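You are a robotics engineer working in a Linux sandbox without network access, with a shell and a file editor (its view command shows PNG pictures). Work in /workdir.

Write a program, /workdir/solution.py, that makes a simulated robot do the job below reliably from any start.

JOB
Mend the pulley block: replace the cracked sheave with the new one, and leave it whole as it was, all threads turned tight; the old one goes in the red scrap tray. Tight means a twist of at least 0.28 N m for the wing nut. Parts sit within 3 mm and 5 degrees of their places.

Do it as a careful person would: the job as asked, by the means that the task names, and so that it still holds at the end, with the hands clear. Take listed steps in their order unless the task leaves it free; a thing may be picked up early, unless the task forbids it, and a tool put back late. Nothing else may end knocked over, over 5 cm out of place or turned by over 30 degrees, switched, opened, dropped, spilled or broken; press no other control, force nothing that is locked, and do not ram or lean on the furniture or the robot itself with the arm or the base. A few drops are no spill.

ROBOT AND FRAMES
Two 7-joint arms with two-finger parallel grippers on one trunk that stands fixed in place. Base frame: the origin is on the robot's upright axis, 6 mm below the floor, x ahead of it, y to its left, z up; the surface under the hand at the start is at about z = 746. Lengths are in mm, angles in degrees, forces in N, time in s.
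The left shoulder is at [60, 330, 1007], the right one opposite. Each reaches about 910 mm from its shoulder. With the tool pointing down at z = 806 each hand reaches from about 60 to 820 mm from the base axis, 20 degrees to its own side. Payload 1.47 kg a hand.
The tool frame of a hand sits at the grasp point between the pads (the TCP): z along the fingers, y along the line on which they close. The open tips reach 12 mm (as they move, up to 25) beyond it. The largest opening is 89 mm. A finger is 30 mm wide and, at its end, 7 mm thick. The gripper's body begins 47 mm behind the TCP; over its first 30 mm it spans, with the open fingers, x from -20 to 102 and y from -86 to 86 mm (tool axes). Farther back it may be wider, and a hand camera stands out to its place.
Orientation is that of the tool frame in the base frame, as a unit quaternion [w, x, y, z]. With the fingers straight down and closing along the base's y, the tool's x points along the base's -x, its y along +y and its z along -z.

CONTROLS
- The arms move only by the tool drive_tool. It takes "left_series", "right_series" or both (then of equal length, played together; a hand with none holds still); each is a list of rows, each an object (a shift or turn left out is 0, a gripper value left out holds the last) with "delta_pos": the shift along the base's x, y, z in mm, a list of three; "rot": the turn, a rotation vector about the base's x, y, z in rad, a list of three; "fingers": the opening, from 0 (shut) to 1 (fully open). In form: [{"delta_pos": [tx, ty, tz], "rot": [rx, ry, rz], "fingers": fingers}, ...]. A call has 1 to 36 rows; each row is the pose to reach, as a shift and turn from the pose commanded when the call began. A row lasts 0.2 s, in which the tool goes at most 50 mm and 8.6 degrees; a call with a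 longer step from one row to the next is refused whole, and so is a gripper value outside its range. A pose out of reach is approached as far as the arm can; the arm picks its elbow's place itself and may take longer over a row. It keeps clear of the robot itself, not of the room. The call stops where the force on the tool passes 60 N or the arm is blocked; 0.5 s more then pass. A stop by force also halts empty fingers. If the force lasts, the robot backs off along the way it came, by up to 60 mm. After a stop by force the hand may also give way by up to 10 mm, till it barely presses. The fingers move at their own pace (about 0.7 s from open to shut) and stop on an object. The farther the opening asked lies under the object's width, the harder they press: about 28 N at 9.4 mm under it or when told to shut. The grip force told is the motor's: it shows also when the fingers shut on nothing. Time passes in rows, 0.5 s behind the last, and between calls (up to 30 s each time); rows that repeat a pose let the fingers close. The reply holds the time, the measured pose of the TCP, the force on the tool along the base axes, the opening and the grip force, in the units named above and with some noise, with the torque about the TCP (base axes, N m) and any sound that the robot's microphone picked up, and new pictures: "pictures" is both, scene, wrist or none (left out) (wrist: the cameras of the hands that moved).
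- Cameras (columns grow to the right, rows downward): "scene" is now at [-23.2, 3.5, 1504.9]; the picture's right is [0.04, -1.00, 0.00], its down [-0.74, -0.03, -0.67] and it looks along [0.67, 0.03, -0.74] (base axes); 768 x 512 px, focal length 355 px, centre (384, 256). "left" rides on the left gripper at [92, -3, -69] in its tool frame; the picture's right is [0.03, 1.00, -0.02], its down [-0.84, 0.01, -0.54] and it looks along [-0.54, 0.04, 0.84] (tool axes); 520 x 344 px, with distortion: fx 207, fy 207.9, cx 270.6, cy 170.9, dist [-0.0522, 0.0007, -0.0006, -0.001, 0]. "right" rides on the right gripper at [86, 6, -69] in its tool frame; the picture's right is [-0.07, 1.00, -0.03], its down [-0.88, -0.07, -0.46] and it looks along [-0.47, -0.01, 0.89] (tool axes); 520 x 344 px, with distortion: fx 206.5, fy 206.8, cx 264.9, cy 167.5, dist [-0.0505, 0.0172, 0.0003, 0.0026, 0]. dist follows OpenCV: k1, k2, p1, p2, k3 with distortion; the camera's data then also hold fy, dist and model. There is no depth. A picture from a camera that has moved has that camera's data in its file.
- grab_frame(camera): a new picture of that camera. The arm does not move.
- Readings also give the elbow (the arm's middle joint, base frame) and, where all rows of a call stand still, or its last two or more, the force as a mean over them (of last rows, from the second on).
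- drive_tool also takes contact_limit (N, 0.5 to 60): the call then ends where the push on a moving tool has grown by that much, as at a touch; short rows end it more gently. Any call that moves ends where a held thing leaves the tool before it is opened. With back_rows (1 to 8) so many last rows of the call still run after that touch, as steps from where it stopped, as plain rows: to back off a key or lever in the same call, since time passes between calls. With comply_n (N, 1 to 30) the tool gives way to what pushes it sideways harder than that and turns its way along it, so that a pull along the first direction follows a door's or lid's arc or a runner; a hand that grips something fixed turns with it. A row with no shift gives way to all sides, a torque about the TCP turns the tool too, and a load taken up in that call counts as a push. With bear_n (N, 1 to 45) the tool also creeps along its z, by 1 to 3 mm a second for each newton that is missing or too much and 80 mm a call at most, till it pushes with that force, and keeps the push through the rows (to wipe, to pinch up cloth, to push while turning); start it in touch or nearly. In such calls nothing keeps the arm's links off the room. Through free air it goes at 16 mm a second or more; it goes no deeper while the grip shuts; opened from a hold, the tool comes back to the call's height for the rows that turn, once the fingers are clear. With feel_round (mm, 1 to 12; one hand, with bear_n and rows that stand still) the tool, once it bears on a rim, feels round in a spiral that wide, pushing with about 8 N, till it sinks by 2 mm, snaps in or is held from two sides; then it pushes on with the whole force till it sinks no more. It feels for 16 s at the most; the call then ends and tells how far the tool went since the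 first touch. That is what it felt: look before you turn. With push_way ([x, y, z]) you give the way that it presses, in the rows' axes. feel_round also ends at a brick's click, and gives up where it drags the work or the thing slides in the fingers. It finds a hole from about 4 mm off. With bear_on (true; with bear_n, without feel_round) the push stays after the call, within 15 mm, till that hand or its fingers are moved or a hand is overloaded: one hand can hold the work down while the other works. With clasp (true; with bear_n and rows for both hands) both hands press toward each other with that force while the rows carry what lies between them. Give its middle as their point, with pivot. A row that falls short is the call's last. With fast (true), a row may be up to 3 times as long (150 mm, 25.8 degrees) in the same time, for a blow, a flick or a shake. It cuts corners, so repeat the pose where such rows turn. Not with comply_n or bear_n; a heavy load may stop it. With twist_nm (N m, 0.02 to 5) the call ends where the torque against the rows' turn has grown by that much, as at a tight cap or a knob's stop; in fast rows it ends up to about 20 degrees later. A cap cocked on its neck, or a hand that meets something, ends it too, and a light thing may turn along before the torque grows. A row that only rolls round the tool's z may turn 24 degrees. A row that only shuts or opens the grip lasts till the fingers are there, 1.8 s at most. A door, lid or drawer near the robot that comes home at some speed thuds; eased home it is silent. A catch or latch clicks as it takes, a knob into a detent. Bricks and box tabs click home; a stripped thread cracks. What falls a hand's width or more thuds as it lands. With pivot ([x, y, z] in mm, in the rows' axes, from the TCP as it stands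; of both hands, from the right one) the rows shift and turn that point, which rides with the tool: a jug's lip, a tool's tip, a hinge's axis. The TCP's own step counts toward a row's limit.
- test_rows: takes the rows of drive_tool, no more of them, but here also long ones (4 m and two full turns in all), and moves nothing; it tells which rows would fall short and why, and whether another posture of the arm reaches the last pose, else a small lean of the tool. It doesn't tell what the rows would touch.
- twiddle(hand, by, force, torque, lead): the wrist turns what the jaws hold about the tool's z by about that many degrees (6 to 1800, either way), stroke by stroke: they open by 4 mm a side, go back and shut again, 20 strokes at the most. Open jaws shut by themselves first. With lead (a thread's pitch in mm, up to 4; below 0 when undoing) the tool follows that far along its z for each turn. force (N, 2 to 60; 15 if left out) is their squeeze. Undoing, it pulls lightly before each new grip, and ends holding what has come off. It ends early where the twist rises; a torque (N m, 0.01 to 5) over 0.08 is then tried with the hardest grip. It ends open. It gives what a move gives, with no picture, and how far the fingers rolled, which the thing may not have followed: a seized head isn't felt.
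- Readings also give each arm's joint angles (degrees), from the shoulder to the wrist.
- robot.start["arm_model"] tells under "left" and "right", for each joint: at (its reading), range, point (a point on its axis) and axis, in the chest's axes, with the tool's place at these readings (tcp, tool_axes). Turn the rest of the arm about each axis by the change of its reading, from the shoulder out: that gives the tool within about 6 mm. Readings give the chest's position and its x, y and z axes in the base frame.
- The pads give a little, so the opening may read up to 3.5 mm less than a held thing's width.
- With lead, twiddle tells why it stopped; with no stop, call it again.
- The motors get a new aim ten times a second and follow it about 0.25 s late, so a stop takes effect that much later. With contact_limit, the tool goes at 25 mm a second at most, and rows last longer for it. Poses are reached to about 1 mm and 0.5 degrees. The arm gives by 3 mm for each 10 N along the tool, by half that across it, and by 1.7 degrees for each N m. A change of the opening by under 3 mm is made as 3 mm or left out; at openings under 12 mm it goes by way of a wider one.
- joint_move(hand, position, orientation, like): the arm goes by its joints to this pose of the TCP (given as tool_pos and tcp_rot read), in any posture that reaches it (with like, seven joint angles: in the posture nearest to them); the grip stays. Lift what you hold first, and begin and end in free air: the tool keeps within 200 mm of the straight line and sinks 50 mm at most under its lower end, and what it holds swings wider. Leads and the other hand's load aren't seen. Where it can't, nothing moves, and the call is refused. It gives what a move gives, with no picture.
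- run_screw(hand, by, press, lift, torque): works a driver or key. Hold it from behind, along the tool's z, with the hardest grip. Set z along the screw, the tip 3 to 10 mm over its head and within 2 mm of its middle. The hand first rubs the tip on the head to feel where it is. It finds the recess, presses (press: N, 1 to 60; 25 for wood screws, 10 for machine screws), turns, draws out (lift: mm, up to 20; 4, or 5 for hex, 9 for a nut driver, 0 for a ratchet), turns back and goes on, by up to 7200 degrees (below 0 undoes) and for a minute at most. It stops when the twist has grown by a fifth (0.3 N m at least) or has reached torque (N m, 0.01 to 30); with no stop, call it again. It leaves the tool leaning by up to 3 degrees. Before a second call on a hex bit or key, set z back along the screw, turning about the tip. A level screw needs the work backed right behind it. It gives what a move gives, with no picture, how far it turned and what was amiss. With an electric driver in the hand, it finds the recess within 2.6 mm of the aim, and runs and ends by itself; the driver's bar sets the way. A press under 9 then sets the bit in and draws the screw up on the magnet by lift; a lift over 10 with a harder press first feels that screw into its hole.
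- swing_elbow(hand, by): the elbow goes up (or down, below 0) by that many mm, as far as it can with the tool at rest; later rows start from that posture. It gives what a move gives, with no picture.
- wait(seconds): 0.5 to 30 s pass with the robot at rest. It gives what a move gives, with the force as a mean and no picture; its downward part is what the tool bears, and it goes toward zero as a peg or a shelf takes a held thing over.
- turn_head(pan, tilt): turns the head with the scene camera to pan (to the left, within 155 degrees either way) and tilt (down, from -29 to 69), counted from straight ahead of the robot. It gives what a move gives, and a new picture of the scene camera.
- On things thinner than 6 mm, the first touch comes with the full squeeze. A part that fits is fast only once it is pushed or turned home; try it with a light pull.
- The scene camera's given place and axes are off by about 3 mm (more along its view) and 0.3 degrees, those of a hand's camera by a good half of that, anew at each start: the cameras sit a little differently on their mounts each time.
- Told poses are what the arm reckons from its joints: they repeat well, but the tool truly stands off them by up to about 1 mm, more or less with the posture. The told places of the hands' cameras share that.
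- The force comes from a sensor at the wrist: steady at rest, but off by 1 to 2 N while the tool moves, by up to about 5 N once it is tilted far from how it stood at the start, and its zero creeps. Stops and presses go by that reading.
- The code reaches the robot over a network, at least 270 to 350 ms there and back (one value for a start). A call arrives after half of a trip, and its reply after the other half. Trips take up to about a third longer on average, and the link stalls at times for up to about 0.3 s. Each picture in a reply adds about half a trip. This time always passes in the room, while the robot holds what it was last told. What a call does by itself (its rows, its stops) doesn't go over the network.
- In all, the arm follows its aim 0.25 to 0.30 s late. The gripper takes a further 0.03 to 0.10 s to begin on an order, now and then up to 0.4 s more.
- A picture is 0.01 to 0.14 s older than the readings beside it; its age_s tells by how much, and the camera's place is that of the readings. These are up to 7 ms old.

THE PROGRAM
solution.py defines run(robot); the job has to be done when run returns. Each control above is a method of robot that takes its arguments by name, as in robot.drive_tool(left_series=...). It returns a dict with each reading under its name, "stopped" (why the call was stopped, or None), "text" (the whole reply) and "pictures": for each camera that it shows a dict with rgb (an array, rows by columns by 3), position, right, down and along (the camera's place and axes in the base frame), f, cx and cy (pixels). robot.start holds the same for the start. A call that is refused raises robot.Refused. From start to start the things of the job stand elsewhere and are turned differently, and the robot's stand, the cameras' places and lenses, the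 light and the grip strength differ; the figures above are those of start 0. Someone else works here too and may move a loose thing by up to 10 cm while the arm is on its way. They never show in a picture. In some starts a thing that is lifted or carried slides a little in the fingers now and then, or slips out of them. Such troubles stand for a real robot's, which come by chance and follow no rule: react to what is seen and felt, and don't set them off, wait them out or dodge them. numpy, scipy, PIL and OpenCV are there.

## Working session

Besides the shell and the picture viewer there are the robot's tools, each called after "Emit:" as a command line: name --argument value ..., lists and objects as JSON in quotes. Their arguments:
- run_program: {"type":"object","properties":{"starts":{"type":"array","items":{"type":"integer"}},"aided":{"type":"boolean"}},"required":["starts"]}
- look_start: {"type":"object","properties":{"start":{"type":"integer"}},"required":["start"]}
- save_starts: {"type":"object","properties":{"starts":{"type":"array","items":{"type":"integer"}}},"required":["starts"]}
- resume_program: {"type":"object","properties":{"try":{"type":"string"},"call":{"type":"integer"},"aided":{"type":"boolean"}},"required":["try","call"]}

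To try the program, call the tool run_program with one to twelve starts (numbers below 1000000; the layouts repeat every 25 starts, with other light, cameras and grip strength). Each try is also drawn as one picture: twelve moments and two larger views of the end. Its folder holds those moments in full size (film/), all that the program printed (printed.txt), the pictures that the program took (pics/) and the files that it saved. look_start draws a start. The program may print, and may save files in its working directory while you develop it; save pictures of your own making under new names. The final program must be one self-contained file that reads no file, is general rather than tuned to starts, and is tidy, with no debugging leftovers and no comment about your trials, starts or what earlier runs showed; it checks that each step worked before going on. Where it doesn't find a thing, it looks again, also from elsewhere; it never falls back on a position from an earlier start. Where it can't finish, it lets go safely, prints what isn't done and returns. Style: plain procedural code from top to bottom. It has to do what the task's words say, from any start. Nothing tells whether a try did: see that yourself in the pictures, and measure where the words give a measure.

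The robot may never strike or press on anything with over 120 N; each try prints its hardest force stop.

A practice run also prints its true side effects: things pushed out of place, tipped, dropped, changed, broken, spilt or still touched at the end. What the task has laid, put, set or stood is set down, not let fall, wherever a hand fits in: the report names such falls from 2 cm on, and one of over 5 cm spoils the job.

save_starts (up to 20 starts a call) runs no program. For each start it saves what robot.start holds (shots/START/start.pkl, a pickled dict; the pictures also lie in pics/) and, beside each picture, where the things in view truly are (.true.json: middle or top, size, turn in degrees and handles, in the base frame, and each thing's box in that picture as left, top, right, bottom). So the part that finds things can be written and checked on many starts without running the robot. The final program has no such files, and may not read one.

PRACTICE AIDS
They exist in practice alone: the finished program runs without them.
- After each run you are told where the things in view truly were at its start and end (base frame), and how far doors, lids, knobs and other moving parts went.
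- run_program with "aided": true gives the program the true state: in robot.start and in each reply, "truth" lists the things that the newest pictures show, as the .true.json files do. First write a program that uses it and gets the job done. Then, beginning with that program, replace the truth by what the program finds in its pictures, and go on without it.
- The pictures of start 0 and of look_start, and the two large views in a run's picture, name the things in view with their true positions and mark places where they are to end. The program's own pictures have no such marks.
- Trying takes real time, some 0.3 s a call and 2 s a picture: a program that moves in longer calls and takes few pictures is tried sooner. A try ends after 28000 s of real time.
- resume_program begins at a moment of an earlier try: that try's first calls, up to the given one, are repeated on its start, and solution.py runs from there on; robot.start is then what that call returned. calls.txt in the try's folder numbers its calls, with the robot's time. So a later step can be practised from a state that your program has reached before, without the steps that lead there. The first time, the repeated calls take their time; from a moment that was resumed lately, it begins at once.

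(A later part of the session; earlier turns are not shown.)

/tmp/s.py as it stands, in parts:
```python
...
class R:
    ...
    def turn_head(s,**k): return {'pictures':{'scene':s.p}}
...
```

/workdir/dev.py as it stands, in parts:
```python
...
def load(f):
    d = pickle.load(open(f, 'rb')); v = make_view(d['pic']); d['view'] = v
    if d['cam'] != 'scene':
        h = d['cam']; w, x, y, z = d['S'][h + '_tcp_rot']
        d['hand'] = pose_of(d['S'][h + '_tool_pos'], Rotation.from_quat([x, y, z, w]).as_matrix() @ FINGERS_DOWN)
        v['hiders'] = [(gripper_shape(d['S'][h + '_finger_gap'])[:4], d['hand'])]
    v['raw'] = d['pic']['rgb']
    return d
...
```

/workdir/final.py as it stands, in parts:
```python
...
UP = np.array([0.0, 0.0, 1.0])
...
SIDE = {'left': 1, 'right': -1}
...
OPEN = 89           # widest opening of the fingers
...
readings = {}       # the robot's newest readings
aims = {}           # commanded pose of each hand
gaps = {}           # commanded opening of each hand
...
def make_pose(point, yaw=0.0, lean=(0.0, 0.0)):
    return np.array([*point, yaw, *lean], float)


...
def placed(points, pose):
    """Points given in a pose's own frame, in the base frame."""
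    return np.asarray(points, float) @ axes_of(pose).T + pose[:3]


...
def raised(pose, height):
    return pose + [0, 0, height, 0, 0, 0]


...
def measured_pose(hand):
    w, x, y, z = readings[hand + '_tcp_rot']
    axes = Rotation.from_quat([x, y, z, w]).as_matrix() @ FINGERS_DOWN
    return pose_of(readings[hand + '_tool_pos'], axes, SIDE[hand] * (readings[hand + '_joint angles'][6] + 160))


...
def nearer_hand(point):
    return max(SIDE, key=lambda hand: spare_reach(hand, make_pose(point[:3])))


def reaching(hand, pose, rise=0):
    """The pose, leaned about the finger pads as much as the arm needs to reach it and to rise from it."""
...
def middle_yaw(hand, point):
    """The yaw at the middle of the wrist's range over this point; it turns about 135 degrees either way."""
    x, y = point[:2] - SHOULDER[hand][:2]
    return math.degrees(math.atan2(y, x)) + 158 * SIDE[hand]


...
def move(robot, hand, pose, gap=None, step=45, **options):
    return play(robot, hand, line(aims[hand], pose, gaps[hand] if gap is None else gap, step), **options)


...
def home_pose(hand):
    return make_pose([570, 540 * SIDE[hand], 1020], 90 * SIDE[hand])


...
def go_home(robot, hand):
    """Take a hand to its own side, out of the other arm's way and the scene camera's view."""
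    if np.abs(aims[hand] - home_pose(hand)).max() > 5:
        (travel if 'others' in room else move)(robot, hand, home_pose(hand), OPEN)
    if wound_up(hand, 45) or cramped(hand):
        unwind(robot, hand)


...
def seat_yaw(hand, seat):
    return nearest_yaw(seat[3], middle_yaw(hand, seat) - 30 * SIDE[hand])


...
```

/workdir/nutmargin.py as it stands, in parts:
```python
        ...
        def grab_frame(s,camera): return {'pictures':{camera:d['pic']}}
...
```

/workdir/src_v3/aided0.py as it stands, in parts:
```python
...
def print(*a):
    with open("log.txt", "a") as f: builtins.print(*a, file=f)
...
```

View /workdir/runs/024_start219/film.png

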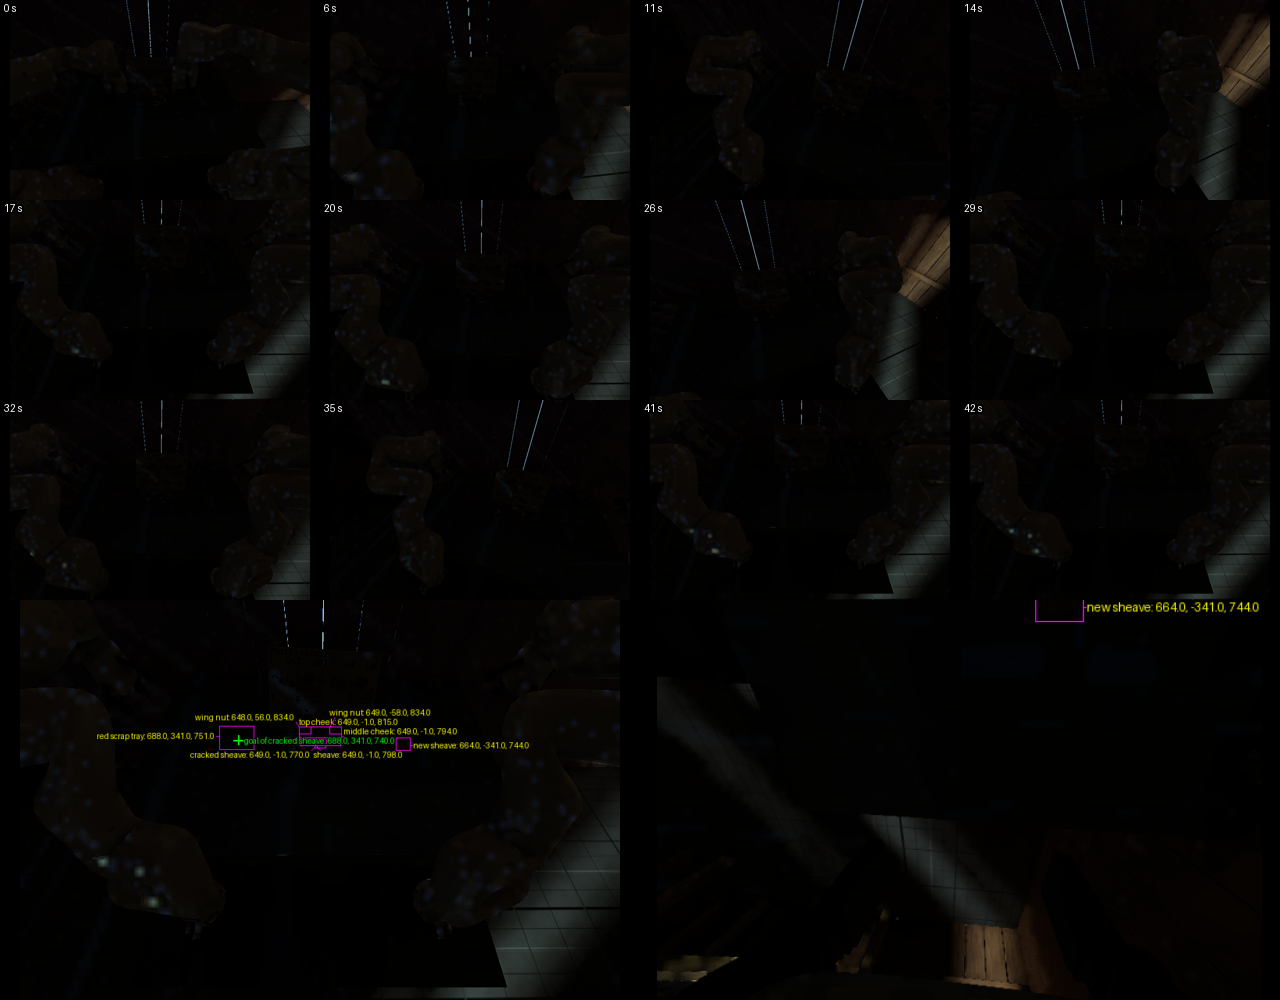

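```bash
cd /workdir && ls runs/024_start219/pics runs/024_start217/pics | head -80; ls shots | tr '\n' ' '; cat dev.py; cat runs/024_start219/pics/$(ls runs/024_start219/pics | grep json | head -1)
```

```text
runs/024_start217/pics:
000_left.json
000_left.png
000_right.json
000_right.png
000_scene.json
000_scene.png
005_scene.json
005_scene.png
008_left.json
008_left.png
010_left.json
010_left.png
013_left.json
013_left.png
023_right.json
023_right.png
026_right.json
026_right.png
028_right.json
028_right.png
039_left.json
039_left.png
090_left.json
090_left.png
094_right.json
094_right.png
141_right.json
141_right.png
144_right.json
144_right.png
156_right.json
156_right.png
158_right.json
158_right.png
159_right.json
159_right.png
161_right.json
161_right.png
173_right.json
173_right.png
176_right.json
176_right.png
188_right.json
188_right.png
190_right.json
190_right.png
204_left.json
204_left.png
211_left.json
211_left.png
218_left.json
218_left.png
221_right.json
221_right.png
223_right.json
223_right.png
235_right.json
235_right.png
237_right.json
237_right.png
249_right.json
249_right.png
251_right.json
251_right.png
263_right.json
263_right.png
265_right.json
265_right.png
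277_right.json
277_right.png
279_right.json
279_right.png
339_right.json
339_right.png
343_left.json
343_left.png
403_left.json
403_left.png
413_left.json
0 1 10 1001 11 12 13 14 15 16 17 18 19 2 20 21 22 23 24 25 26 3 4 5 500003 51 6 7 77778 8 9 import pickle, glob, os, sys
for f in sorted(glob.glob('/workdir/src/[a-z]_*.py')): exec(compile(open(f).read(), f, 'exec'))
from vis import sheet
np.set_printoptions(precision=2, suppress=True, linewidth=200)
def load(f):
    d = pickle.load(open(f, 'rb')); v = make_view(d['pic']); d['view'] = v
    if d['cam'] != 'scene':
        h = d['cam']; w, x, y, z = d['S'][h + '_tcp_rot']
        d['hand'] = pose_of(d['S'][h + '_tool_pos'], Rotation.from_quat([x, y, z, w]).as_matrix() @ FINGERS_DOWN)
        v['hiders'] = [(gripper_shape(d['S'][h + '_finger_gap'])[:4], d['hand'])]
    v['raw'] = d['pic']['rgb']
    return d
def moved(shape, off): return [body(p['corners'] + off) for p in shape]
def overlay(v, items, s=3, box=None, at=None, half=60):
    im = cv2.resize(np.ascontiguousarray(v.get('raw', v['rgb'].astype(np.uint8))[..., ::-1]), None, fx=s, fy=s, interpolation=cv2.INTER_CUBIC)
    for shape, pose, *col in items:
        _, px, n, l = visible_edges(v, shape, pose)
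        for p in px: cv2.circle(im, tuple(int(round(x * 16)) for x in (p + .5) * s - .5), 14, col[0] if col else (255, 0, 255), -1, cv2.LINE_AA, 4)
    if at is not None:
        c = (project(v, np.array(at[:3])) * s).astype(int); h = half * s
        im = cv2.copyMakeBorder(im, h, h, h, h, 0); c = np.clip(c, 0, np.array(im.shape[1::-1]) - 2 * h)
        return im[c[1]:c[1] + 2 * h, c[0]:c[0] + 2 * h].copy()
    return im if box is None else im[box[1] * s:box[3] * s, box[0] * s:box[2] * s].copy()
def tpose(t): return make_pose([*t['centre'][:2], t['foot_top_z'][0]], t['yaw'])
def label(im, s): cv2.putText(im, s, (3, 14), 0, 0.45, (255, 255, 255), 1, cv2.LINE_AA); return im
{"position": [341.0, 164.1, 1099.4], "right": [-0.0856, 0.9962, -0.0177], "down": [0.8518, 0.0823, 0.5175], "along": [0.517, 0.0291, -0.8555], "f": 167.7, "cx": 262.9, "cy": 167.0, "fy": 168.2, "dist": [-0.0027, 0.0021, -0.0006, -0.0013, 0], "model": "radial", "age_s": 0.049}
```

```bash
cd /workdir && ls runs/024_start219/pics | grep png | tr '\n' ' '; python3 - <<'E'
import cv2,numpy as np,glob
P='runs/024_start219/pics/'
fs=sorted(glob.glob(P+'*scene.png'))
a=cv2.imread(fs[1]); print(fs[1],a.shape)
r=a[150:300,230:540]; print(r.mean((0,1)),r.std((0,1)),np.percentile(r,[1,25,50,75,99],axis=(0,1)))
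print(a[220:228,380:390,1])
g=np.clip(a.astype(float)*14,0,255).astype(np.uint8)
l=cv2.imread(P+'000_left.png'); rr=cv2.imread(P+'000_right.png'); print(l.mean((0,1)),rr.mean((0,1)))
w=np.hstack([l,rr]); w=np.clip(w.astype(float)*14,0,255).astype(np.uint8); w=cv2.resize(w,(1536,508))
cv2.imwrite('mine/dark219.png',np.vstack([np.hstack([a,g]),w]))
E
```

```text
000_left.png 000_right.png 000_scene.png 004_scene.png 005_scene.png 006_scene.png 007_scene.png 008_scene.png 009_scene.png 010_scene.png 011_scene.png 012_scene.png 013_scene.png 014_scene.png 015_scene.png runs/024_start219/pics/004_scene.png (512, 768, 3)
[1.44705376 1.87324731 2.16733333] [2.37092898 2.08011021 2.28597867] [[ 0.  0.  0.]
 [ 0.  1.  1.]
 [ 1.  1.  2.]
 [ 2.  3.  3.]
 [13. 11.  9.]]
[[2 4 6 4 4 4 4 4 4 3]
 [4 5 4 2 4 6 5 4 4 3]
 [5 3 3 3 5 4 4 4 5 2]
 [1 0 0 0 3 3 4 3 3 2]
 [2 2 5 3 5 5 4 2 2 4]
 [4 3 4 3 4 5 5 5 3 3]
 [5 3 3 4 5 4 7 7 4 4]
 [5 5 3 3 5 2 4 6 6 4]]
[1.84562276 2.06158318 2.18017665] [2.53116614 3.15311941 3.39885398]
```

View /workdir/mine/dark219.png

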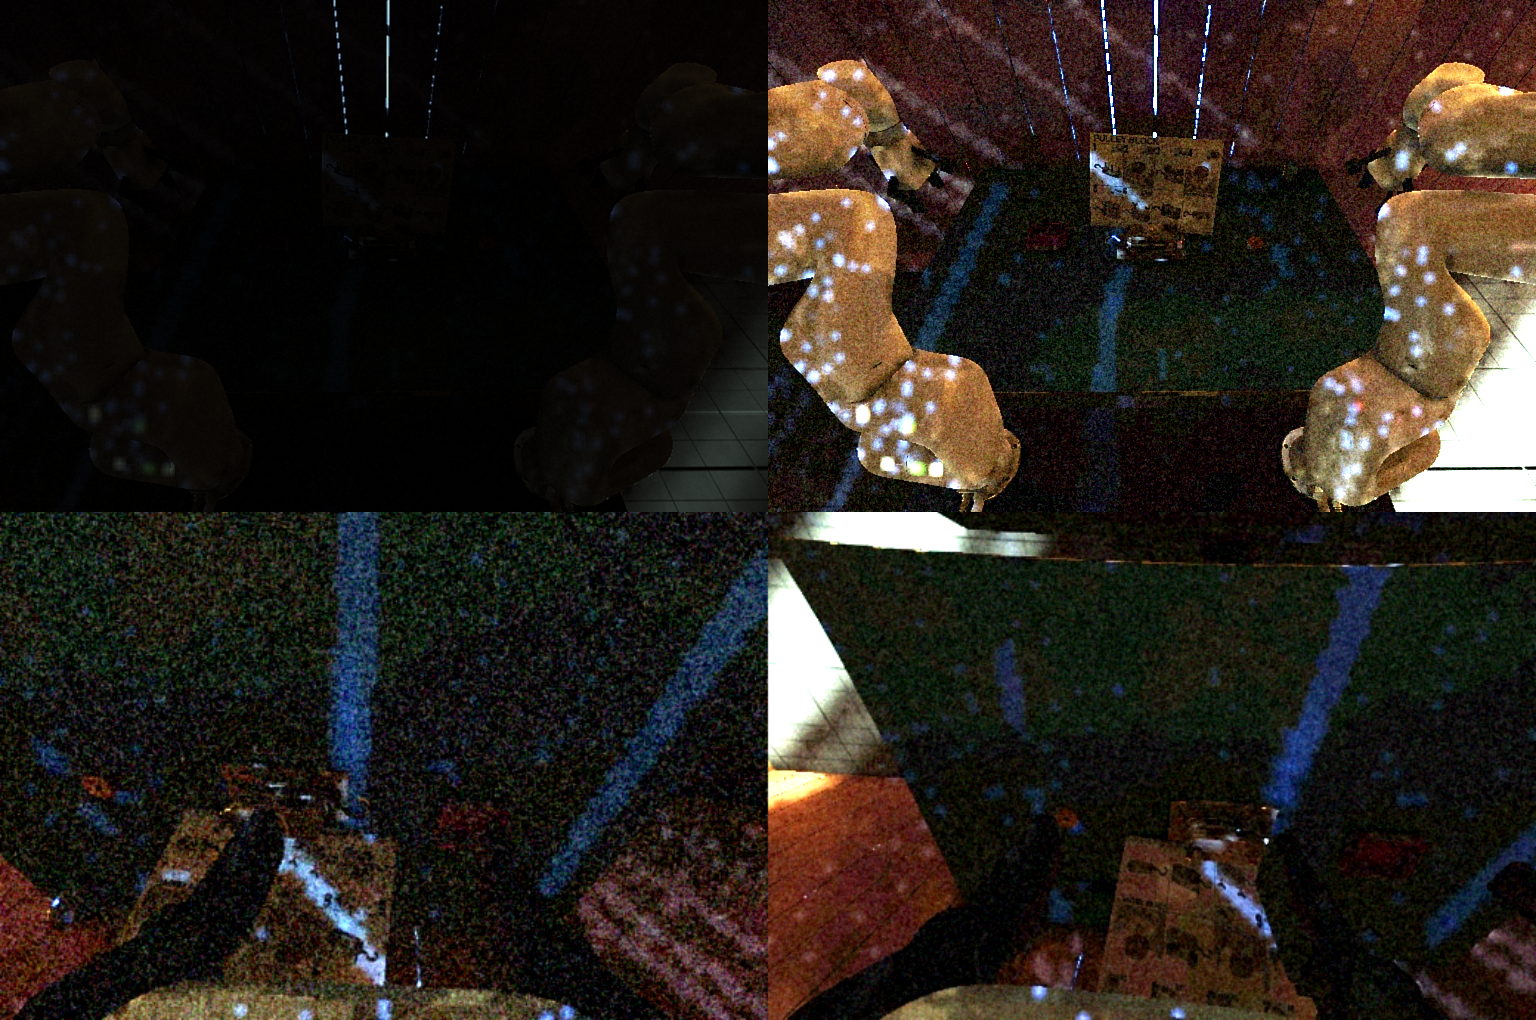

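Emit:
save_starts --starts '[3000,3001,3002,3003,3004,3005,3006,3007,3008,3009,3010,3011,3012,3013,3014,3015,3016,3017,3018,3019]'

```text
shots/3000: start.pkl, pics/000_scene.true.json, pics/000_right.true.json, pics/000_left.true.json
shots/3001: start.pkl, pics/000_scene.true.json, pics/000_right.true.json, pics/000_left.true.json
shots/3002: start.pkl, pics/000_scene.true.json, pics/000_right.true.json, pics/000_left.true.json
shots/3003: start.pkl, pics/000_scene.true.json, pics/000_right.true.json, pics/000_left.true.json
shots/3004: start.pkl, pics/000_scene.true.json, pics/000_right.true.json, pics/000_left.true.json
shots/3005: start.pkl, pics/000_scene.true.json, pics/000_right.true.json, pics/000_left.true.json
shots/3006: start.pkl, pics/000_scene.true.json, pics/000_right.true.json, pics/000_left.true.json
shots/3007: start.pkl, pics/000_scene.true.json, pics/000_right.true.json, pics/000_left.true.json
shots/3008: start.pkl, pics/000_scene.true.json, pics/000_right.true.json, pics/000_left.true.json
shots/3009: start.pkl, pics/000_scene.true.json, pics/000_right.true.json, pics/000_left.true.json
shots/3010: start.pkl, pics/000_scene.true.json, pics/000_right.true.json, pics/000_left.true.json
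shots/3011: start.pkl, pics/000_scene.true.json, pics/000_right.true.json, pics/000_left.true.json
shots/3012: start.pkl, pics/000_scene.true.json, pics/000_right.true.json, pics/000_left.true.json
shots/3013: start.pkl, pics/000_scene.true.json, pics/000_right.true.json, pics/000_left.true.json
shots/3014: start.pkl, pics/000_scene.true.json, pics/000_right.true.json, pics/000_left.true.json
shots/3015: start.pkl, pics/000_scene.true.json, pics/000_right.true.json, pics/000_left.true.json
shots/3016: start.pkl, pics/000_scene.true.json, pics/000_right.true.json, pics/000_left.true.json
shots/3017: start.pkl, pics/000_scene.true.json, pics/000_right.true.json, pics/000_left.true.json
shots/3018: start.pkl, pics/000_scene.true.json, pics/000_right.true.json, pics/000_left.true.json
shots/3019: start.pkl, pics/000_scene.true.json, pics/000_right.true.json, pics/000_left.true.json
```

Emit:
save_starts --starts '[3020,3021,3022,3023,3024,3025,3026,3027,3028,3029,3030,3031,3032,3033,3034,3035,3036,3037,3038,3039]'

```text
shots/3020: start.pkl, pics/000_scene.true.json, pics/000_right.true.json, pics/000_left.true.json
shots/3021: start.pkl, pics/000_scene.true.json, pics/000_right.true.json, pics/000_left.true.json
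shots/3022: start.pkl, pics/000_scene.true.json, pics/000_right.true.json, pics/000_left.true.json
shots/3023: start.pkl, pics/000_scene.true.json, pics/000_right.true.json, pics/000_left.true.json
shots/3024: start.pkl, pics/000_scene.true.json, pics/000_right.true.json, pics/000_left.true.json
shots/3025: start.pkl, pics/000_scene.true.json, pics/000_right.true.json, pics/000_left.true.json
shots/3026: start.pkl, pics/000_scene.true.json, pics/000_right.true.json, pics/000_left.true.json
shots/3027: start.pkl, pics/000_scene.true.json, pics/000_right.true.json, pics/000_left.true.json
shots/3028: start.pkl, pics/000_scene.true.json, pics/000_right.true.json, pics/000_left.true.json
shots/3029: start.pkl, pics/000_scene.true.json, pics/000_right.true.json, pics/000_left.true.json
shots/3030: start.pkl, pics/000_scene.true.json, pics/000_right.true.json, pics/000_left.true.json
shots/3031: start.pkl, pics/000_scene.true.json, pics/000_right.true.json, pics/000_left.true.json
shots/3032: start.pkl, pics/000_scene.true.json, pics/000_right.true.json, pics/000_left.true.json
shots/3033: start.pkl, pics/000_scene.true.json, pics/000_right.true.json, pics/000_left.true.json
shots/3034: start.pkl, pics/000_scene.true.json, pics/000_right.true.json, pics/000_left.true.json
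shots/3035: start.pkl, pics/000_scene.true.json, pics/000_right.true.json, pics/000_left.true.json
shots/3036: start.pkl, pics/000_scene.true.json, pics/000_right.true.json, pics/000_left.true.json
shots/3037: start.pkl, pics/000_scene.true.json, pics/000_right.true.json, pics/000_left.true.json
shots/3038: start.pkl, pics/000_scene.true.json, pics/000_right.true.json, pics/000_left.true.json
shots/3039: start.pkl, pics/000_scene.true.json, pics/000_right.true.json, pics/000_left.true.json
```

Emit:
save_starts --starts '[3040,3041,3042,3043,3044,3045,3046,3047,3048,3049,3050,3051,3052,3053,3054,3055,3056,3057,3058,3059]'

```text
shots/3040: start.pkl, pics/000_scene.true.json, pics/000_right.true.json, pics/000_left.true.json
shots/3041: start.pkl, pics/000_scene.true.json, pics/000_right.true.json, pics/000_left.true.json
shots/3042: start.pkl, pics/000_scene.true.json, pics/000_right.true.json, pics/000_left.true.json
shots/3043: start.pkl, pics/000_scene.true.json, pics/000_right.true.json, pics/000_left.true.json
shots/3044: start.pkl, pics/000_scene.true.json, pics/000_right.true.json, pics/000_left.true.json
shots/3045: start.pkl, pics/000_scene.true.json, pics/000_right.true.json, pics/000_left.true.json
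shots/3046: start.pkl, pics/000_scene.true.json, pics/000_right.true.json, pics/000_left.true.json
shots/3047: start.pkl, pics/000_scene.true.json, pics/000_right.true.json, pics/000_left.true.json
shots/3048: start.pkl, pics/000_scene.true.json, pics/000_right.true.json, pics/000_left.true.json
shots/3049: start.pkl, pics/000_scene.true.json, pics/000_right.true.json, pics/000_left.true.json
shots/3050: start.pkl, pics/000_scene.true.json, pics/000_right.true.json, pics/000_left.true.json
shots/3051: start.pkl, pics/000_scene.true.json, pics/000_right.true.json, pics/000_left.true.json
shots/3052: start.pkl, pics/000_scene.true.json, pics/000_right.true.json, pics/000_left.true.json
shots/3053: start.pkl, pics/000_scene.true.json, pics/000_right.true.json, pics/000_left.true.json
shots/3054: start.pkl, pics/000_scene.true.json, pics/000_right.true.json, pics/000_left.true.json
shots/3055: start.pkl, pics/000_scene.true.json, pics/000_right.true.json, pics/000_left.true.json
shots/3056: start.pkl, pics/000_scene.true.json, pics/000_right.true.json, pics/000_left.true.json
shots/3057: start.pkl, pics/000_scene.true.json, pics/000_right.true.json, pics/000_left.true.json
shots/3058: start.pkl, pics/000_scene.true.json, pics/000_right.true.json, pics/000_left.true.json
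shots/3059: start.pkl, pics/000_scene.true.json, pics/000_right.true.json, pics/000_left.true.json
```

Emit:
save_starts --starts '[3060,3061,3062,3063,3064,3065,3066,3067,3068,3069,3070,3071,3072,3073,3074,3075,3076,3077,3078,3079]'

```text
shots/3060: start.pkl, pics/000_scene.true.json, pics/000_right.true.json, pics/000_left.true.json
shots/3061: start.pkl, pics/000_scene.true.json, pics/000_right.true.json, pics/000_left.true.json
shots/3062: start.pkl, pics/000_scene.true.json, pics/000_right.true.json, pics/000_left.true.json
shots/3063: start.pkl, pics/000_scene.true.json, pics/000_right.true.json, pics/000_left.true.json
shots/3064: start.pkl, pics/000_scene.true.json, pics/000_right.true.json, pics/000_left.true.json
shots/3065: start.pkl, pics/000_scene.true.json, pics/000_right.true.json, pics/000_left.true.json
shots/3066: start.pkl, pics/000_scene.true.json, pics/000_right.true.json, pics/000_left.true.json
shots/3067: start.pkl, pics/000_scene.true.json, pics/000_right.true.json, pics/000_left.true.json
shots/3068: start.pkl, pics/000_scene.true.json, pics/000_right.true.json, pics/000_left.true.json
shots/3069: start.pkl, pics/000_scene.true.json, pics/000_right.true.json, pics/000_left.true.json
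shots/3070: start.pkl, pics/000_scene.true.json, pics/000_right.true.json, pics/000_left.true.json
shots/3071: start.pkl, pics/000_scene.true.json, pics/000_right.true.json, pics/000_left.true.json
shots/3072: start.pkl, pics/000_scene.true.json, pics/000_right.true.json, pics/000_left.true.json
shots/3073: start.pkl, pics/000_scene.true.json, pics/000_right.true.json, pics/000_left.true.json
shots/3074: start.pkl, pics/000_scene.true.json, pics/000_right.true.json, pics/000_left.true.json
shots/3075: start.pkl, pics/000_scene.true.json, pics/000_right.true.json, pics/000_left.true.json
shots/3076: start.pkl, pics/000_scene.true.json, pics/000_right.true.json, pics/000_left.true.json
shots/3077: start.pkl, pics/000_scene.true.json, pics/000_right.true.json, pics/000_left.true.json
shots/3078: start.pkl, pics/000_scene.true.json, pics/000_right.true.json, pics/000_left.true.json
shots/3079: start.pkl, pics/000_scene.true.json, pics/000_right.true.json, pics/000_left.true.json
```

Emit:
save_starts --starts '[3080,3081,3082,3083,3084,3085,3086,3087,3088,3089,3090,3091,3092,3093,3094,3095,3096,3097,3098,3099]'

```text
shots/3080: start.pkl, pics/000_scene.true.json, pics/000_right.true.json, pics/000_left.true.json
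shots/3081: start.pkl, pics/000_scene.true.json, pics/000_right.true.json, pics/000_left.true.json
shots/3082: start.pkl, pics/000_scene.true.json, pics/000_right.true.json, pics/000_left.true.json
shots/3083: start.pkl, pics/000_scene.true.json, pics/000_right.true.json, pics/000_left.true.json
shots/3084: start.pkl, pics/000_scene.true.json, pics/000_right.true.json, pics/000_left.true.json
shots/3085: start.pkl, pics/000_scene.true.json, pics/000_right.true.json, pics/000_left.true.json
shots/3086: start.pkl, pics/000_scene.true.json, pics/000_right.true.json, pics/000_left.true.json
shots/3087: start.pkl, pics/000_scene.true.json, pics/000_right.true.json, pics/000_left.true.json
shots/3088: start.pkl, pics/000_scene.true.json, pics/000_right.true.json, pics/000_left.true.json
shots/3089: start.pkl, pics/000_scene.true.json, pics/000_right.true.json, pics/000_left.true.json
shots/3090: start.pkl, pics/000_scene.true.json, pics/000_right.true.json, pics/000_left.true.json
shots/3091: start.pkl, pics/000_scene.true.json, pics/000_right.true.json, pics/000_left.true.json
shots/3092: start.pkl, pics/000_scene.true.json, pics/000_right.true.json, pics/000_left.true.json
shots/3093: start.pkl, pics/000_scene.true.json, pics/000_right.true.json, pics/000_left.true.json
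shots/3094: start.pkl, pics/000_scene.true.json, pics/000_right.true.json, pics/000_left.true.json
shots/3095: start.pkl, pics/000_scene.true.json, pics/000_right.true.json, pics/000_left.true.json
shots/3096: start.pkl, pics/000_scene.true.json, pics/000_right.true.json, pics/000_left.true.json
shots/3097: start.pkl, pics/000_scene.true.json, pics/000_right.true.json, pics/000_left.true.json
shots/3098: start.pkl, pics/000_scene.true.json, pics/000_right.true.json, pics/000_left.true.json
shots/3099: start.pkl, pics/000_scene.true.json, pics/000_right.true.json, pics/000_left.true.json
```

```bash
cd /workdir && python3 - <<'E'
import cv2,numpy as np,glob
fs=sorted(glob.glob('shots/30??/pics/000_scene.png'))
ims=[];v=[]
for f in fs:
    a=cv2.imread(f); m=np.median(a[300:350,280:490].reshape(-1,3),0); v.append((m.mean().round(),f.split('/')[1],m[::-1].tolist()))
    t=cv2.resize(a[110:400,170:600],(172,116),interpolation=cv2.INTER_AREA); cv2.putText(t,f.split('/')[1],(2,110),0,0.4,(255,255,255)); ims.append(t)
v.sort(); print(len(v)); print(v[:8]); print(v[-5:]); print(np.percentile([x[0] for x in v],[5,25,50,75,95]))
cv2.imwrite('mine/lights.png',np.vstack([np.hstack(ims[i:i+10]) for i in range(0,100,10)]))
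E
```

```text
100
[(np.float64(1.0), '3000', [1.0, 2.0, 1.0]), (np.float64(1.0), '3003', [1.0, 1.0, 1.0]), (np.float64(1.0), '3012', [1.0, 1.0, 1.0]), (np.float64(1.0), '3055', [1.0, 1.0, 1.0]), (np.float64(1.0), '3079', [1.0, 1.0, 1.0]), (np.float64(1.0), '3087', [1.0, 2.0, 1.0]), (np.float64(50.0), '3048', [39.0, 56.0, 55.0]), (np.float64(57.0), '3027', [60.0, 62.0, 50.0])]
[(np.float64(109.0), '3060', [92.0, 117.0, 118.0]), (np.float64(109.0), '3099', [87.0, 126.0, 115.0]), (np.float64(110.0), '3007', [95.0, 123.0, 111.0]), (np.float64(110.0), '3009', [96.0, 115.0, 120.0]), (np.float64(132.0), '3020', [110.0, 144.0, 143.0])]
[  1.  73.  84.  93. 109.]
```

View /workdir/mine/lights.png

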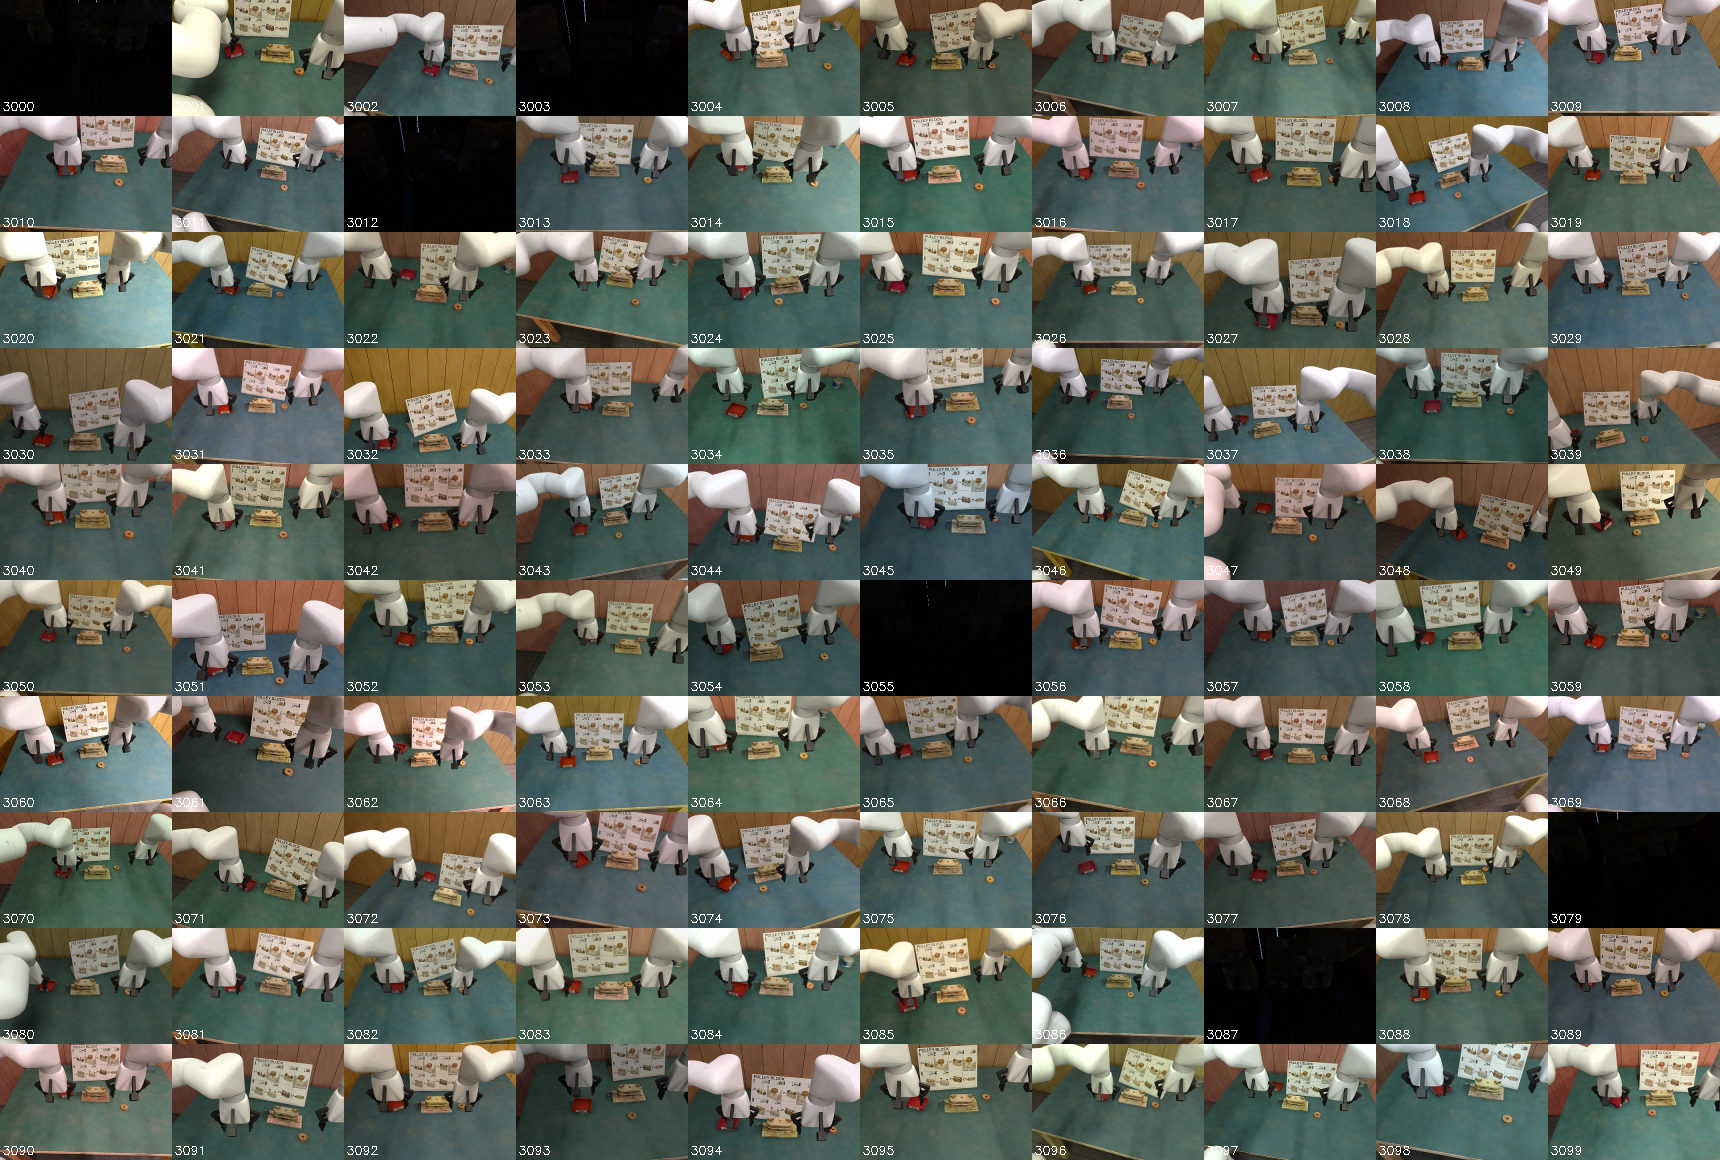

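```bash
cd /workdir && cp solution.py solution_v4.py && rm -rf src_v4 && cp -r src src_v4 && cat > src/dev_dark.py <<'E'


def run(robot):
    import pickle
    readings.update(robot.start)
    for hand in SIDE:
        aims[hand], gaps[hand] = measured_pose(hand), OPEN
    for hand in SIDE:
        go_home(robot, hand)
    r = robot.turn_head(pan=0, tilt=50)
    def stack(cam, n, tag):
        rs = [robot.grab_frame(camera=cam) for _ in range(n)]
        pickle.dump({'pic': rs[0]['pictures'][cam], 'frames': np.array([r['pictures'][cam]['rgb'] for r in rs]), 'cam': cam, 'truth': rs[0].get('truth'),
                     'S': {k: v for k, v in readings.items() if k not in ('pictures', 'truth')}}, open(f'd_{tag}.pkl', 'wb'))
        print(tag, rs[0].get('time'), rs[-1].get('time'))
    T = {t['name']: t for t in r['truth'] if 'centre' in t}
    stack('scene', 32, 'scene')
    c = T['top cheek']
    block = make_pose([*c['centre'][:2], c['foot_top_z'][0] - 72], c['yaw'])
    hand = nearer_hand(block)
    over = placed([0, 0, 86], block) + 95 * UP
    for roll in (-90, 0, 90):
        move(robot, hand, reaching(hand, make_pose(over, middle_yaw(hand, over) + roll * SIDE[hand])), OPEN)
        stack(hand, 24, f'block{roll}')
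    p = placed([57, 0, 86 + 39 + 35], block)
    move(robot, hand, reaching(hand, make_pose(p, seat_yaw(hand, make_pose(p, block[3])))), OPEN)
    stack(hand, 24, 'nut')
    move(robot, hand, reaching(hand, raised(aims[hand], 30)))
    s = np.array([*T['new sheave']['centre'][:2], block[2] + 190])
    if hand != 'right':
        move(robot, hand, home_pose(hand)); hand = 'right'
    move(robot, hand, reaching(hand, make_pose(s, -90)))
    move(robot, hand, reaching(hand, make_pose(s - 90 * UP, -90)), contact_limit=6)
    stack(hand, 24, 'sheave')
E
cat final.py src/dev_dark.py > solution.py
```

```text
(no output)
```

Emit:
run_program --starts '[219,3000,3003,3055]' --aided true

```text
start 219: the program ran to its end; ended at 107 s after 162 calls; force stops 0; side effects: none; picture: runs/030_start219/film.png
truly, at the start (base frame, mm): new sheave middle [664.0, -341.0, 744.0], turned 146.0 degrees; middle cheek middle [649.0, -1.0, 794.0], turned -90.0 degrees; sheave middle [649.0, -1.0, 798.0], turned -90.0 degrees; top cheek middle [649.0, -1.0, 815.0], turned -90.0 degrees; wing nut middle [648.0, 56.0, 834.0], turned -90.0 degrees; wing nut middle [649.0, -58.0, 834.0], turned -90.0 degrees; cracked sheave middle [649.0, -1.0, 770.0], turned -90.0 degrees; red scrap tray inside top [688.0, 341.0, 740.0], turned -88.0 degrees; hook cheek middle [649.0, 37.0, 791.0], turned -90.0 degrees; red scrap tray middle [688.0, 341.0, 751.0], turned -88.0 degrees
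truly, at the end (base frame, mm): new sheave middle [664.0, -341.0, 744.0], turned 146.0 degrees; middle cheek middle [649.0, -1.0, 794.0], turned -90.0 degrees; sheave middle [649.0, -1.0, 798.0], turned -90.0 degrees; top cheek middle [649.0, -1.0, 815.0], turned -90.0 degrees; wing nut middle [648.0, 56.0, 834.0], turned -90.0 degrees; wing nut middle [649.0, -58.0, 834.0], turned -90.0 degrees; cracked sheave middle [649.0, -1.0, 770.0], turned -90.0 degrees; red scrap tray inside top [688.0, 341.0, 740.0], turned -88.0 degrees; hook cheek middle [649.0, 37.0, 791.0], turned -90.0 degrees; red scrap tray middle [688.0, 341.0, 751.0], turned -88.0 degrees; leaflet middle [826.0, -9.0, 869.0], turned -96.0 degrees; axle wax tin middle [1020.0, -540.0, 776.0], turned -132.0 degrees
scene None None
block-90 None None
block0 None None
block90 None None
nut None None
sheave None None

start 3000: the program ran to its end; ended at 117 s after 164 calls; force stops 0; side effects: none; picture: runs/030_start3000/film.png
truly, at the start (base frame, mm): new sheave middle [571.0, -285.0, 754.0], turned 85.0 degrees; middle cheek middle [664.0, 27.0, 804.0], turned -87.0 degrees; sheave middle [664.0, 27.0, 808.0], turned -87.0 degrees; top cheek middle [664.0, 27.0, 825.0], turned -87.0 degrees; wing nut middle [661.0, 84.0, 844.0], turned -87.0 degrees; wing nut middle [666.0, -30.0, 844.0], turned -87.0 degrees; cracked sheave middle [664.0, 27.0, 780.0], turned -87.0 degrees; red scrap tray inside top [667.0, 396.0, 749.0], turned -97.0 degrees; red scrap tray middle [667.0, 396.0, 761.0], turned -97.0 degrees; hook cheek middle [662.0, 65.0, 801.0], turned -87.0 degrees
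truly, at the end (base frame, mm): new sheave middle [571.0, -285.0, 754.0], turned 85.0 degrees; middle cheek middle [664.0, 27.0, 804.0], turned -87.0 degrees; sheave middle [664.0, 27.0, 808.0], turned -87.0 degrees; top cheek middle [664.0, 27.0, 825.0], turned -87.0 degrees; wing nut middle [661.0, 84.0, 844.0], turned -87.0 degrees; wing nut middle [666.0, -30.0, 844.0], turned -87.0 degrees; cracked sheave middle [664.0, 27.0, 780.0], turned -87.0 degrees; red scrap tray inside top [667.0, 396.0, 749.0], turned -97.0 degrees; red scrap tray middle [667.0, 396.0, 761.0], turned -97.0 degrees; hook cheek middle [662.0, 65.0, 801.0], turned -87.0 degrees; leaflet middle [897.0, 31.0, 878.0], turned -95.0 degrees
scene None None
block-90 None None
block0 None None
block90 None None
nut None None
sheave None None

start 3003: the program ran to its end; ended at 119 s after 164 calls; force stops 0; side effects: none; picture: runs/030_start3003/film.png
truly, at the start (base frame, mm): new sheave middle [824.0, -205.0, 740.0], turned 158.0 degrees; middle cheek middle [696.0, -83.0, 790.0], turned -85.0 degrees; sheave middle [696.0, -83.0, 794.0], turned -85.0 degrees; top cheek middle [696.0, -83.0, 811.0], turned -85.0 degrees; wing nut middle [691.0, -26.0, 830.0], turned -85.0 degrees; wing nut middle [701.0, -140.0, 830.0], turned -85.0 degrees; cracked sheave middle [696.0, -83.0, 766.0], turned -85.0 degrees; red scrap tray inside top [775.0, 229.0, 735.0], turned -82.0 degrees; hook cheek middle [693.0, -45.0, 787.0], turned -85.0 degrees
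truly, at the end (base frame, mm): new sheave middle [824.0, -205.0, 740.0], turned 158.0 degrees; middle cheek middle [696.0, -83.0, 790.0], turned -85.0 degrees; sheave middle [696.0, -83.0, 794.0], turned -85.0 degrees; top cheek middle [696.0, -83.0, 811.0], turned -85.0 degrees; wing nut middle [691.0, -26.0, 830.0], turned -85.0 degrees; wing nut middle [701.0, -140.0, 830.0], turned -85.0 degrees; cracked sheave middle [696.0, -83.0, 766.0], turned -85.0 degrees; red scrap tray inside top [775.0, 229.0, 735.0], turned -82.0 degrees; hook cheek middle [693.0, -45.0, 787.0], turned -85.0 degrees; leaflet middle [985.0, -66.0, 864.0], turned -87.0 degrees; red scrap tray middle [775.0, 229.0, 747.0], turned -82.0 degrees
scene None None
block-90 None None
block0 None None
block90 None None
nut None None
sheave None None

start 3055: the program ran to its end; ended at 107 s after 163 calls; force stops 0; side effects: none; picture: runs/030_start3055/film.png
truly, at the start (base frame, mm): new sheave middle [702.0, -243.0, 752.0], turned -94.0 degrees; middle cheek middle [696.0, 89.0, 802.0], turned -83.0 degrees; sheave middle [696.0, 89.0, 806.0], turned -83.0 degrees; top cheek middle [696.0, 89.0, 823.0], turned -83.0 degrees; wing nut middle [688.0, 145.0, 842.0], turned -83.0 degrees; wing nut middle [703.0, 32.0, 842.0], turned -83.0 degrees; cracked sheave middle [696.0, 89.0, 778.0], turned -83.0 degrees; red scrap tray inside top [696.0, 395.0, 748.0], turned -95.0 degrees; hook cheek middle [691.0, 127.0, 799.0], turned -83.0 degrees; red scrap tray middle [696.0, 395.0, 759.0], turned -95.0 degrees
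truly, at the end (base frame, mm): new sheave middle [702.0, -243.0, 752.0], turned -94.0 degrees; middle cheek middle [696.0, 89.0, 802.0], turned -83.0 degrees; sheave middle [696.0, 89.0, 806.0], turned -83.0 degrees; top cheek middle [696.0, 89.0, 823.0], turned -83.0 degrees; wing nut middle [688.0, 145.0, 842.0], turned -83.0 degrees; wing nut middle [703.0, 32.0, 842.0], turned -83.0 degrees; cracked sheave middle [696.0, 89.0, 778.0], turned -83.0 degrees; red scrap tray inside top [696.0, 395.0, 748.0], turned -95.0 degrees; red scrap tray middle [696.0, 395.0, 759.0], turned -95.0 degrees; hook cheek middle [691.0, 127.0, 799.0], turned -83.0 degrees; leaflet middle [981.0, 30.0, 877.0], turned -65.0 degrees
scene None None
block-90 None None
block0 None None
block90 None None
nut None None
sheave None None
```

```bash
cd /workdir && cp solution_v4.py solution.py && python3 - <<'E'
import cv2,numpy as np,glob,pickle
rows=[]
for s in (219,3000,3003,3055):
    row=[]
    for tag in ('scene','block0','nut','sheave'):
        d=pickle.load(open(f'runs/030_start{s}/d_{tag}.pkl','rb')); F=d['frames'].astype(np.float32)
        if tag=='scene': F=F[:,130:337,228:540]
        m=F.mean(0)
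        # noise at pixel scale and at 4 px scale, per frame
        dv=F-m; b=np.array([cv2.GaussianBlur(x,(0,0),2) for x in dv])
        print(s,tag,'median',np.median(m.reshape(-1,3),0),'p90',np.percentile(m.reshape(-1,3),90,0),'std',np.median(F.std(0)).round(2),'blur std',np.median(b.std(0)).round(2),'corr',np.corrcoef(dv[3].ravel(),dv[4].ravel())[0,1].round(2))
        g=np.clip(m*80/np.median(m)*0.8,0,255).astype(np.uint8)[...,::-1]
        row.append(cv2.resize(g,(490,324),interpolation=cv2.INTER_CUBIC))
    rows.append(np.hstack(row))
cv2.imwrite('mine/darkavg.png',np.vstack(rows))
E
```

```text
219 scene median [1.28125 1.28125 1.03125] p90 [5.65625 4.03125 2.71875] std 0.93 blur std 0.25 corr -0.03
219 block0 median [1.25 1.5  1.  ] p90 [5.7083335 3.7083333 3.5416667] std 0.75 blur std 0.23 corr -0.0
219 nut median [1.8333334 1.875     0.9583333] p90 [6.125     3.7083333 2.5      ] std 0.75 blur std 0.23 corr -0.05
219 sheave median [1.125      1.125      0.41666666] p90 [2.        2.2083333 1.375    ] std 0.7 blur std 0.21 corr 0.04
3000 scene median [1.1875 1.3125 1.1875] p90 [5.46875 4.59375 3.8125 ] std 0.81 blur std 0.21 corr -0.03
3000 block0 median [1.0416666 1.1666666 0.9583333] p90 [5.        4.3333335 3.375    ] std 0.76 blur std 0.22 corr -0.11
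3000 nut median [1.0833334 1.2916666 1.       ] p90 [5.9583335 5.25      3.875    ] std 0.8 blur std 0.24 corr -0.07
3000 sheave median [1.1666666 1.2083334 0.9166667] p90 [3.5416667 2.8333333 2.2083333] std 0.78 blur std 0.22 corr -0.05
3003 scene median [0.96875 1.09375 0.96875] p90 [3.8125 2.625  2.875 ] std 0.87 blur std 0.23 corr -0.03
3003 block0 median [1.2916666 1.4583334 1.3333334] p90 [4.3333335 3.125     3.7916667] std 1.27 blur std 0.34 corr -0.07
3003 nut median [1.375     1.5       1.2916666] p90 [5.125     3.7916667 3.2083333] std 1.28 blur std 0.35 corr -0.06
3003 sheave median [1.4166666 1.4166666 1.2083334] p90 [5.5833335 4.4583335 3.6666667] std 1.28 blur std 0.35 corr -0.07
3055 scene median [0.96875 1.125   0.90625] p90 [2.28125 2.0625  1.4375 ] std 1.14 blur std 0.3 corr -0.03
3055 block0 median [0.75      1.125     1.1666666] p90 [2.75      3.0416667 2.3333333] std 0.65 blur std 0.19 corr -0.03
3055 nut median [0.8333333 1.875     1.25     ] p90 [5.2916665 5.75      3.5      ] std 0.7 blur std 0.22 corr -0.08
3055 sheave median [1.25      1.4166666 1.0833334] p90 [2.8333333 2.5416667 1.9166666] std 1.48 blur std 0.38 corr -0.06
```

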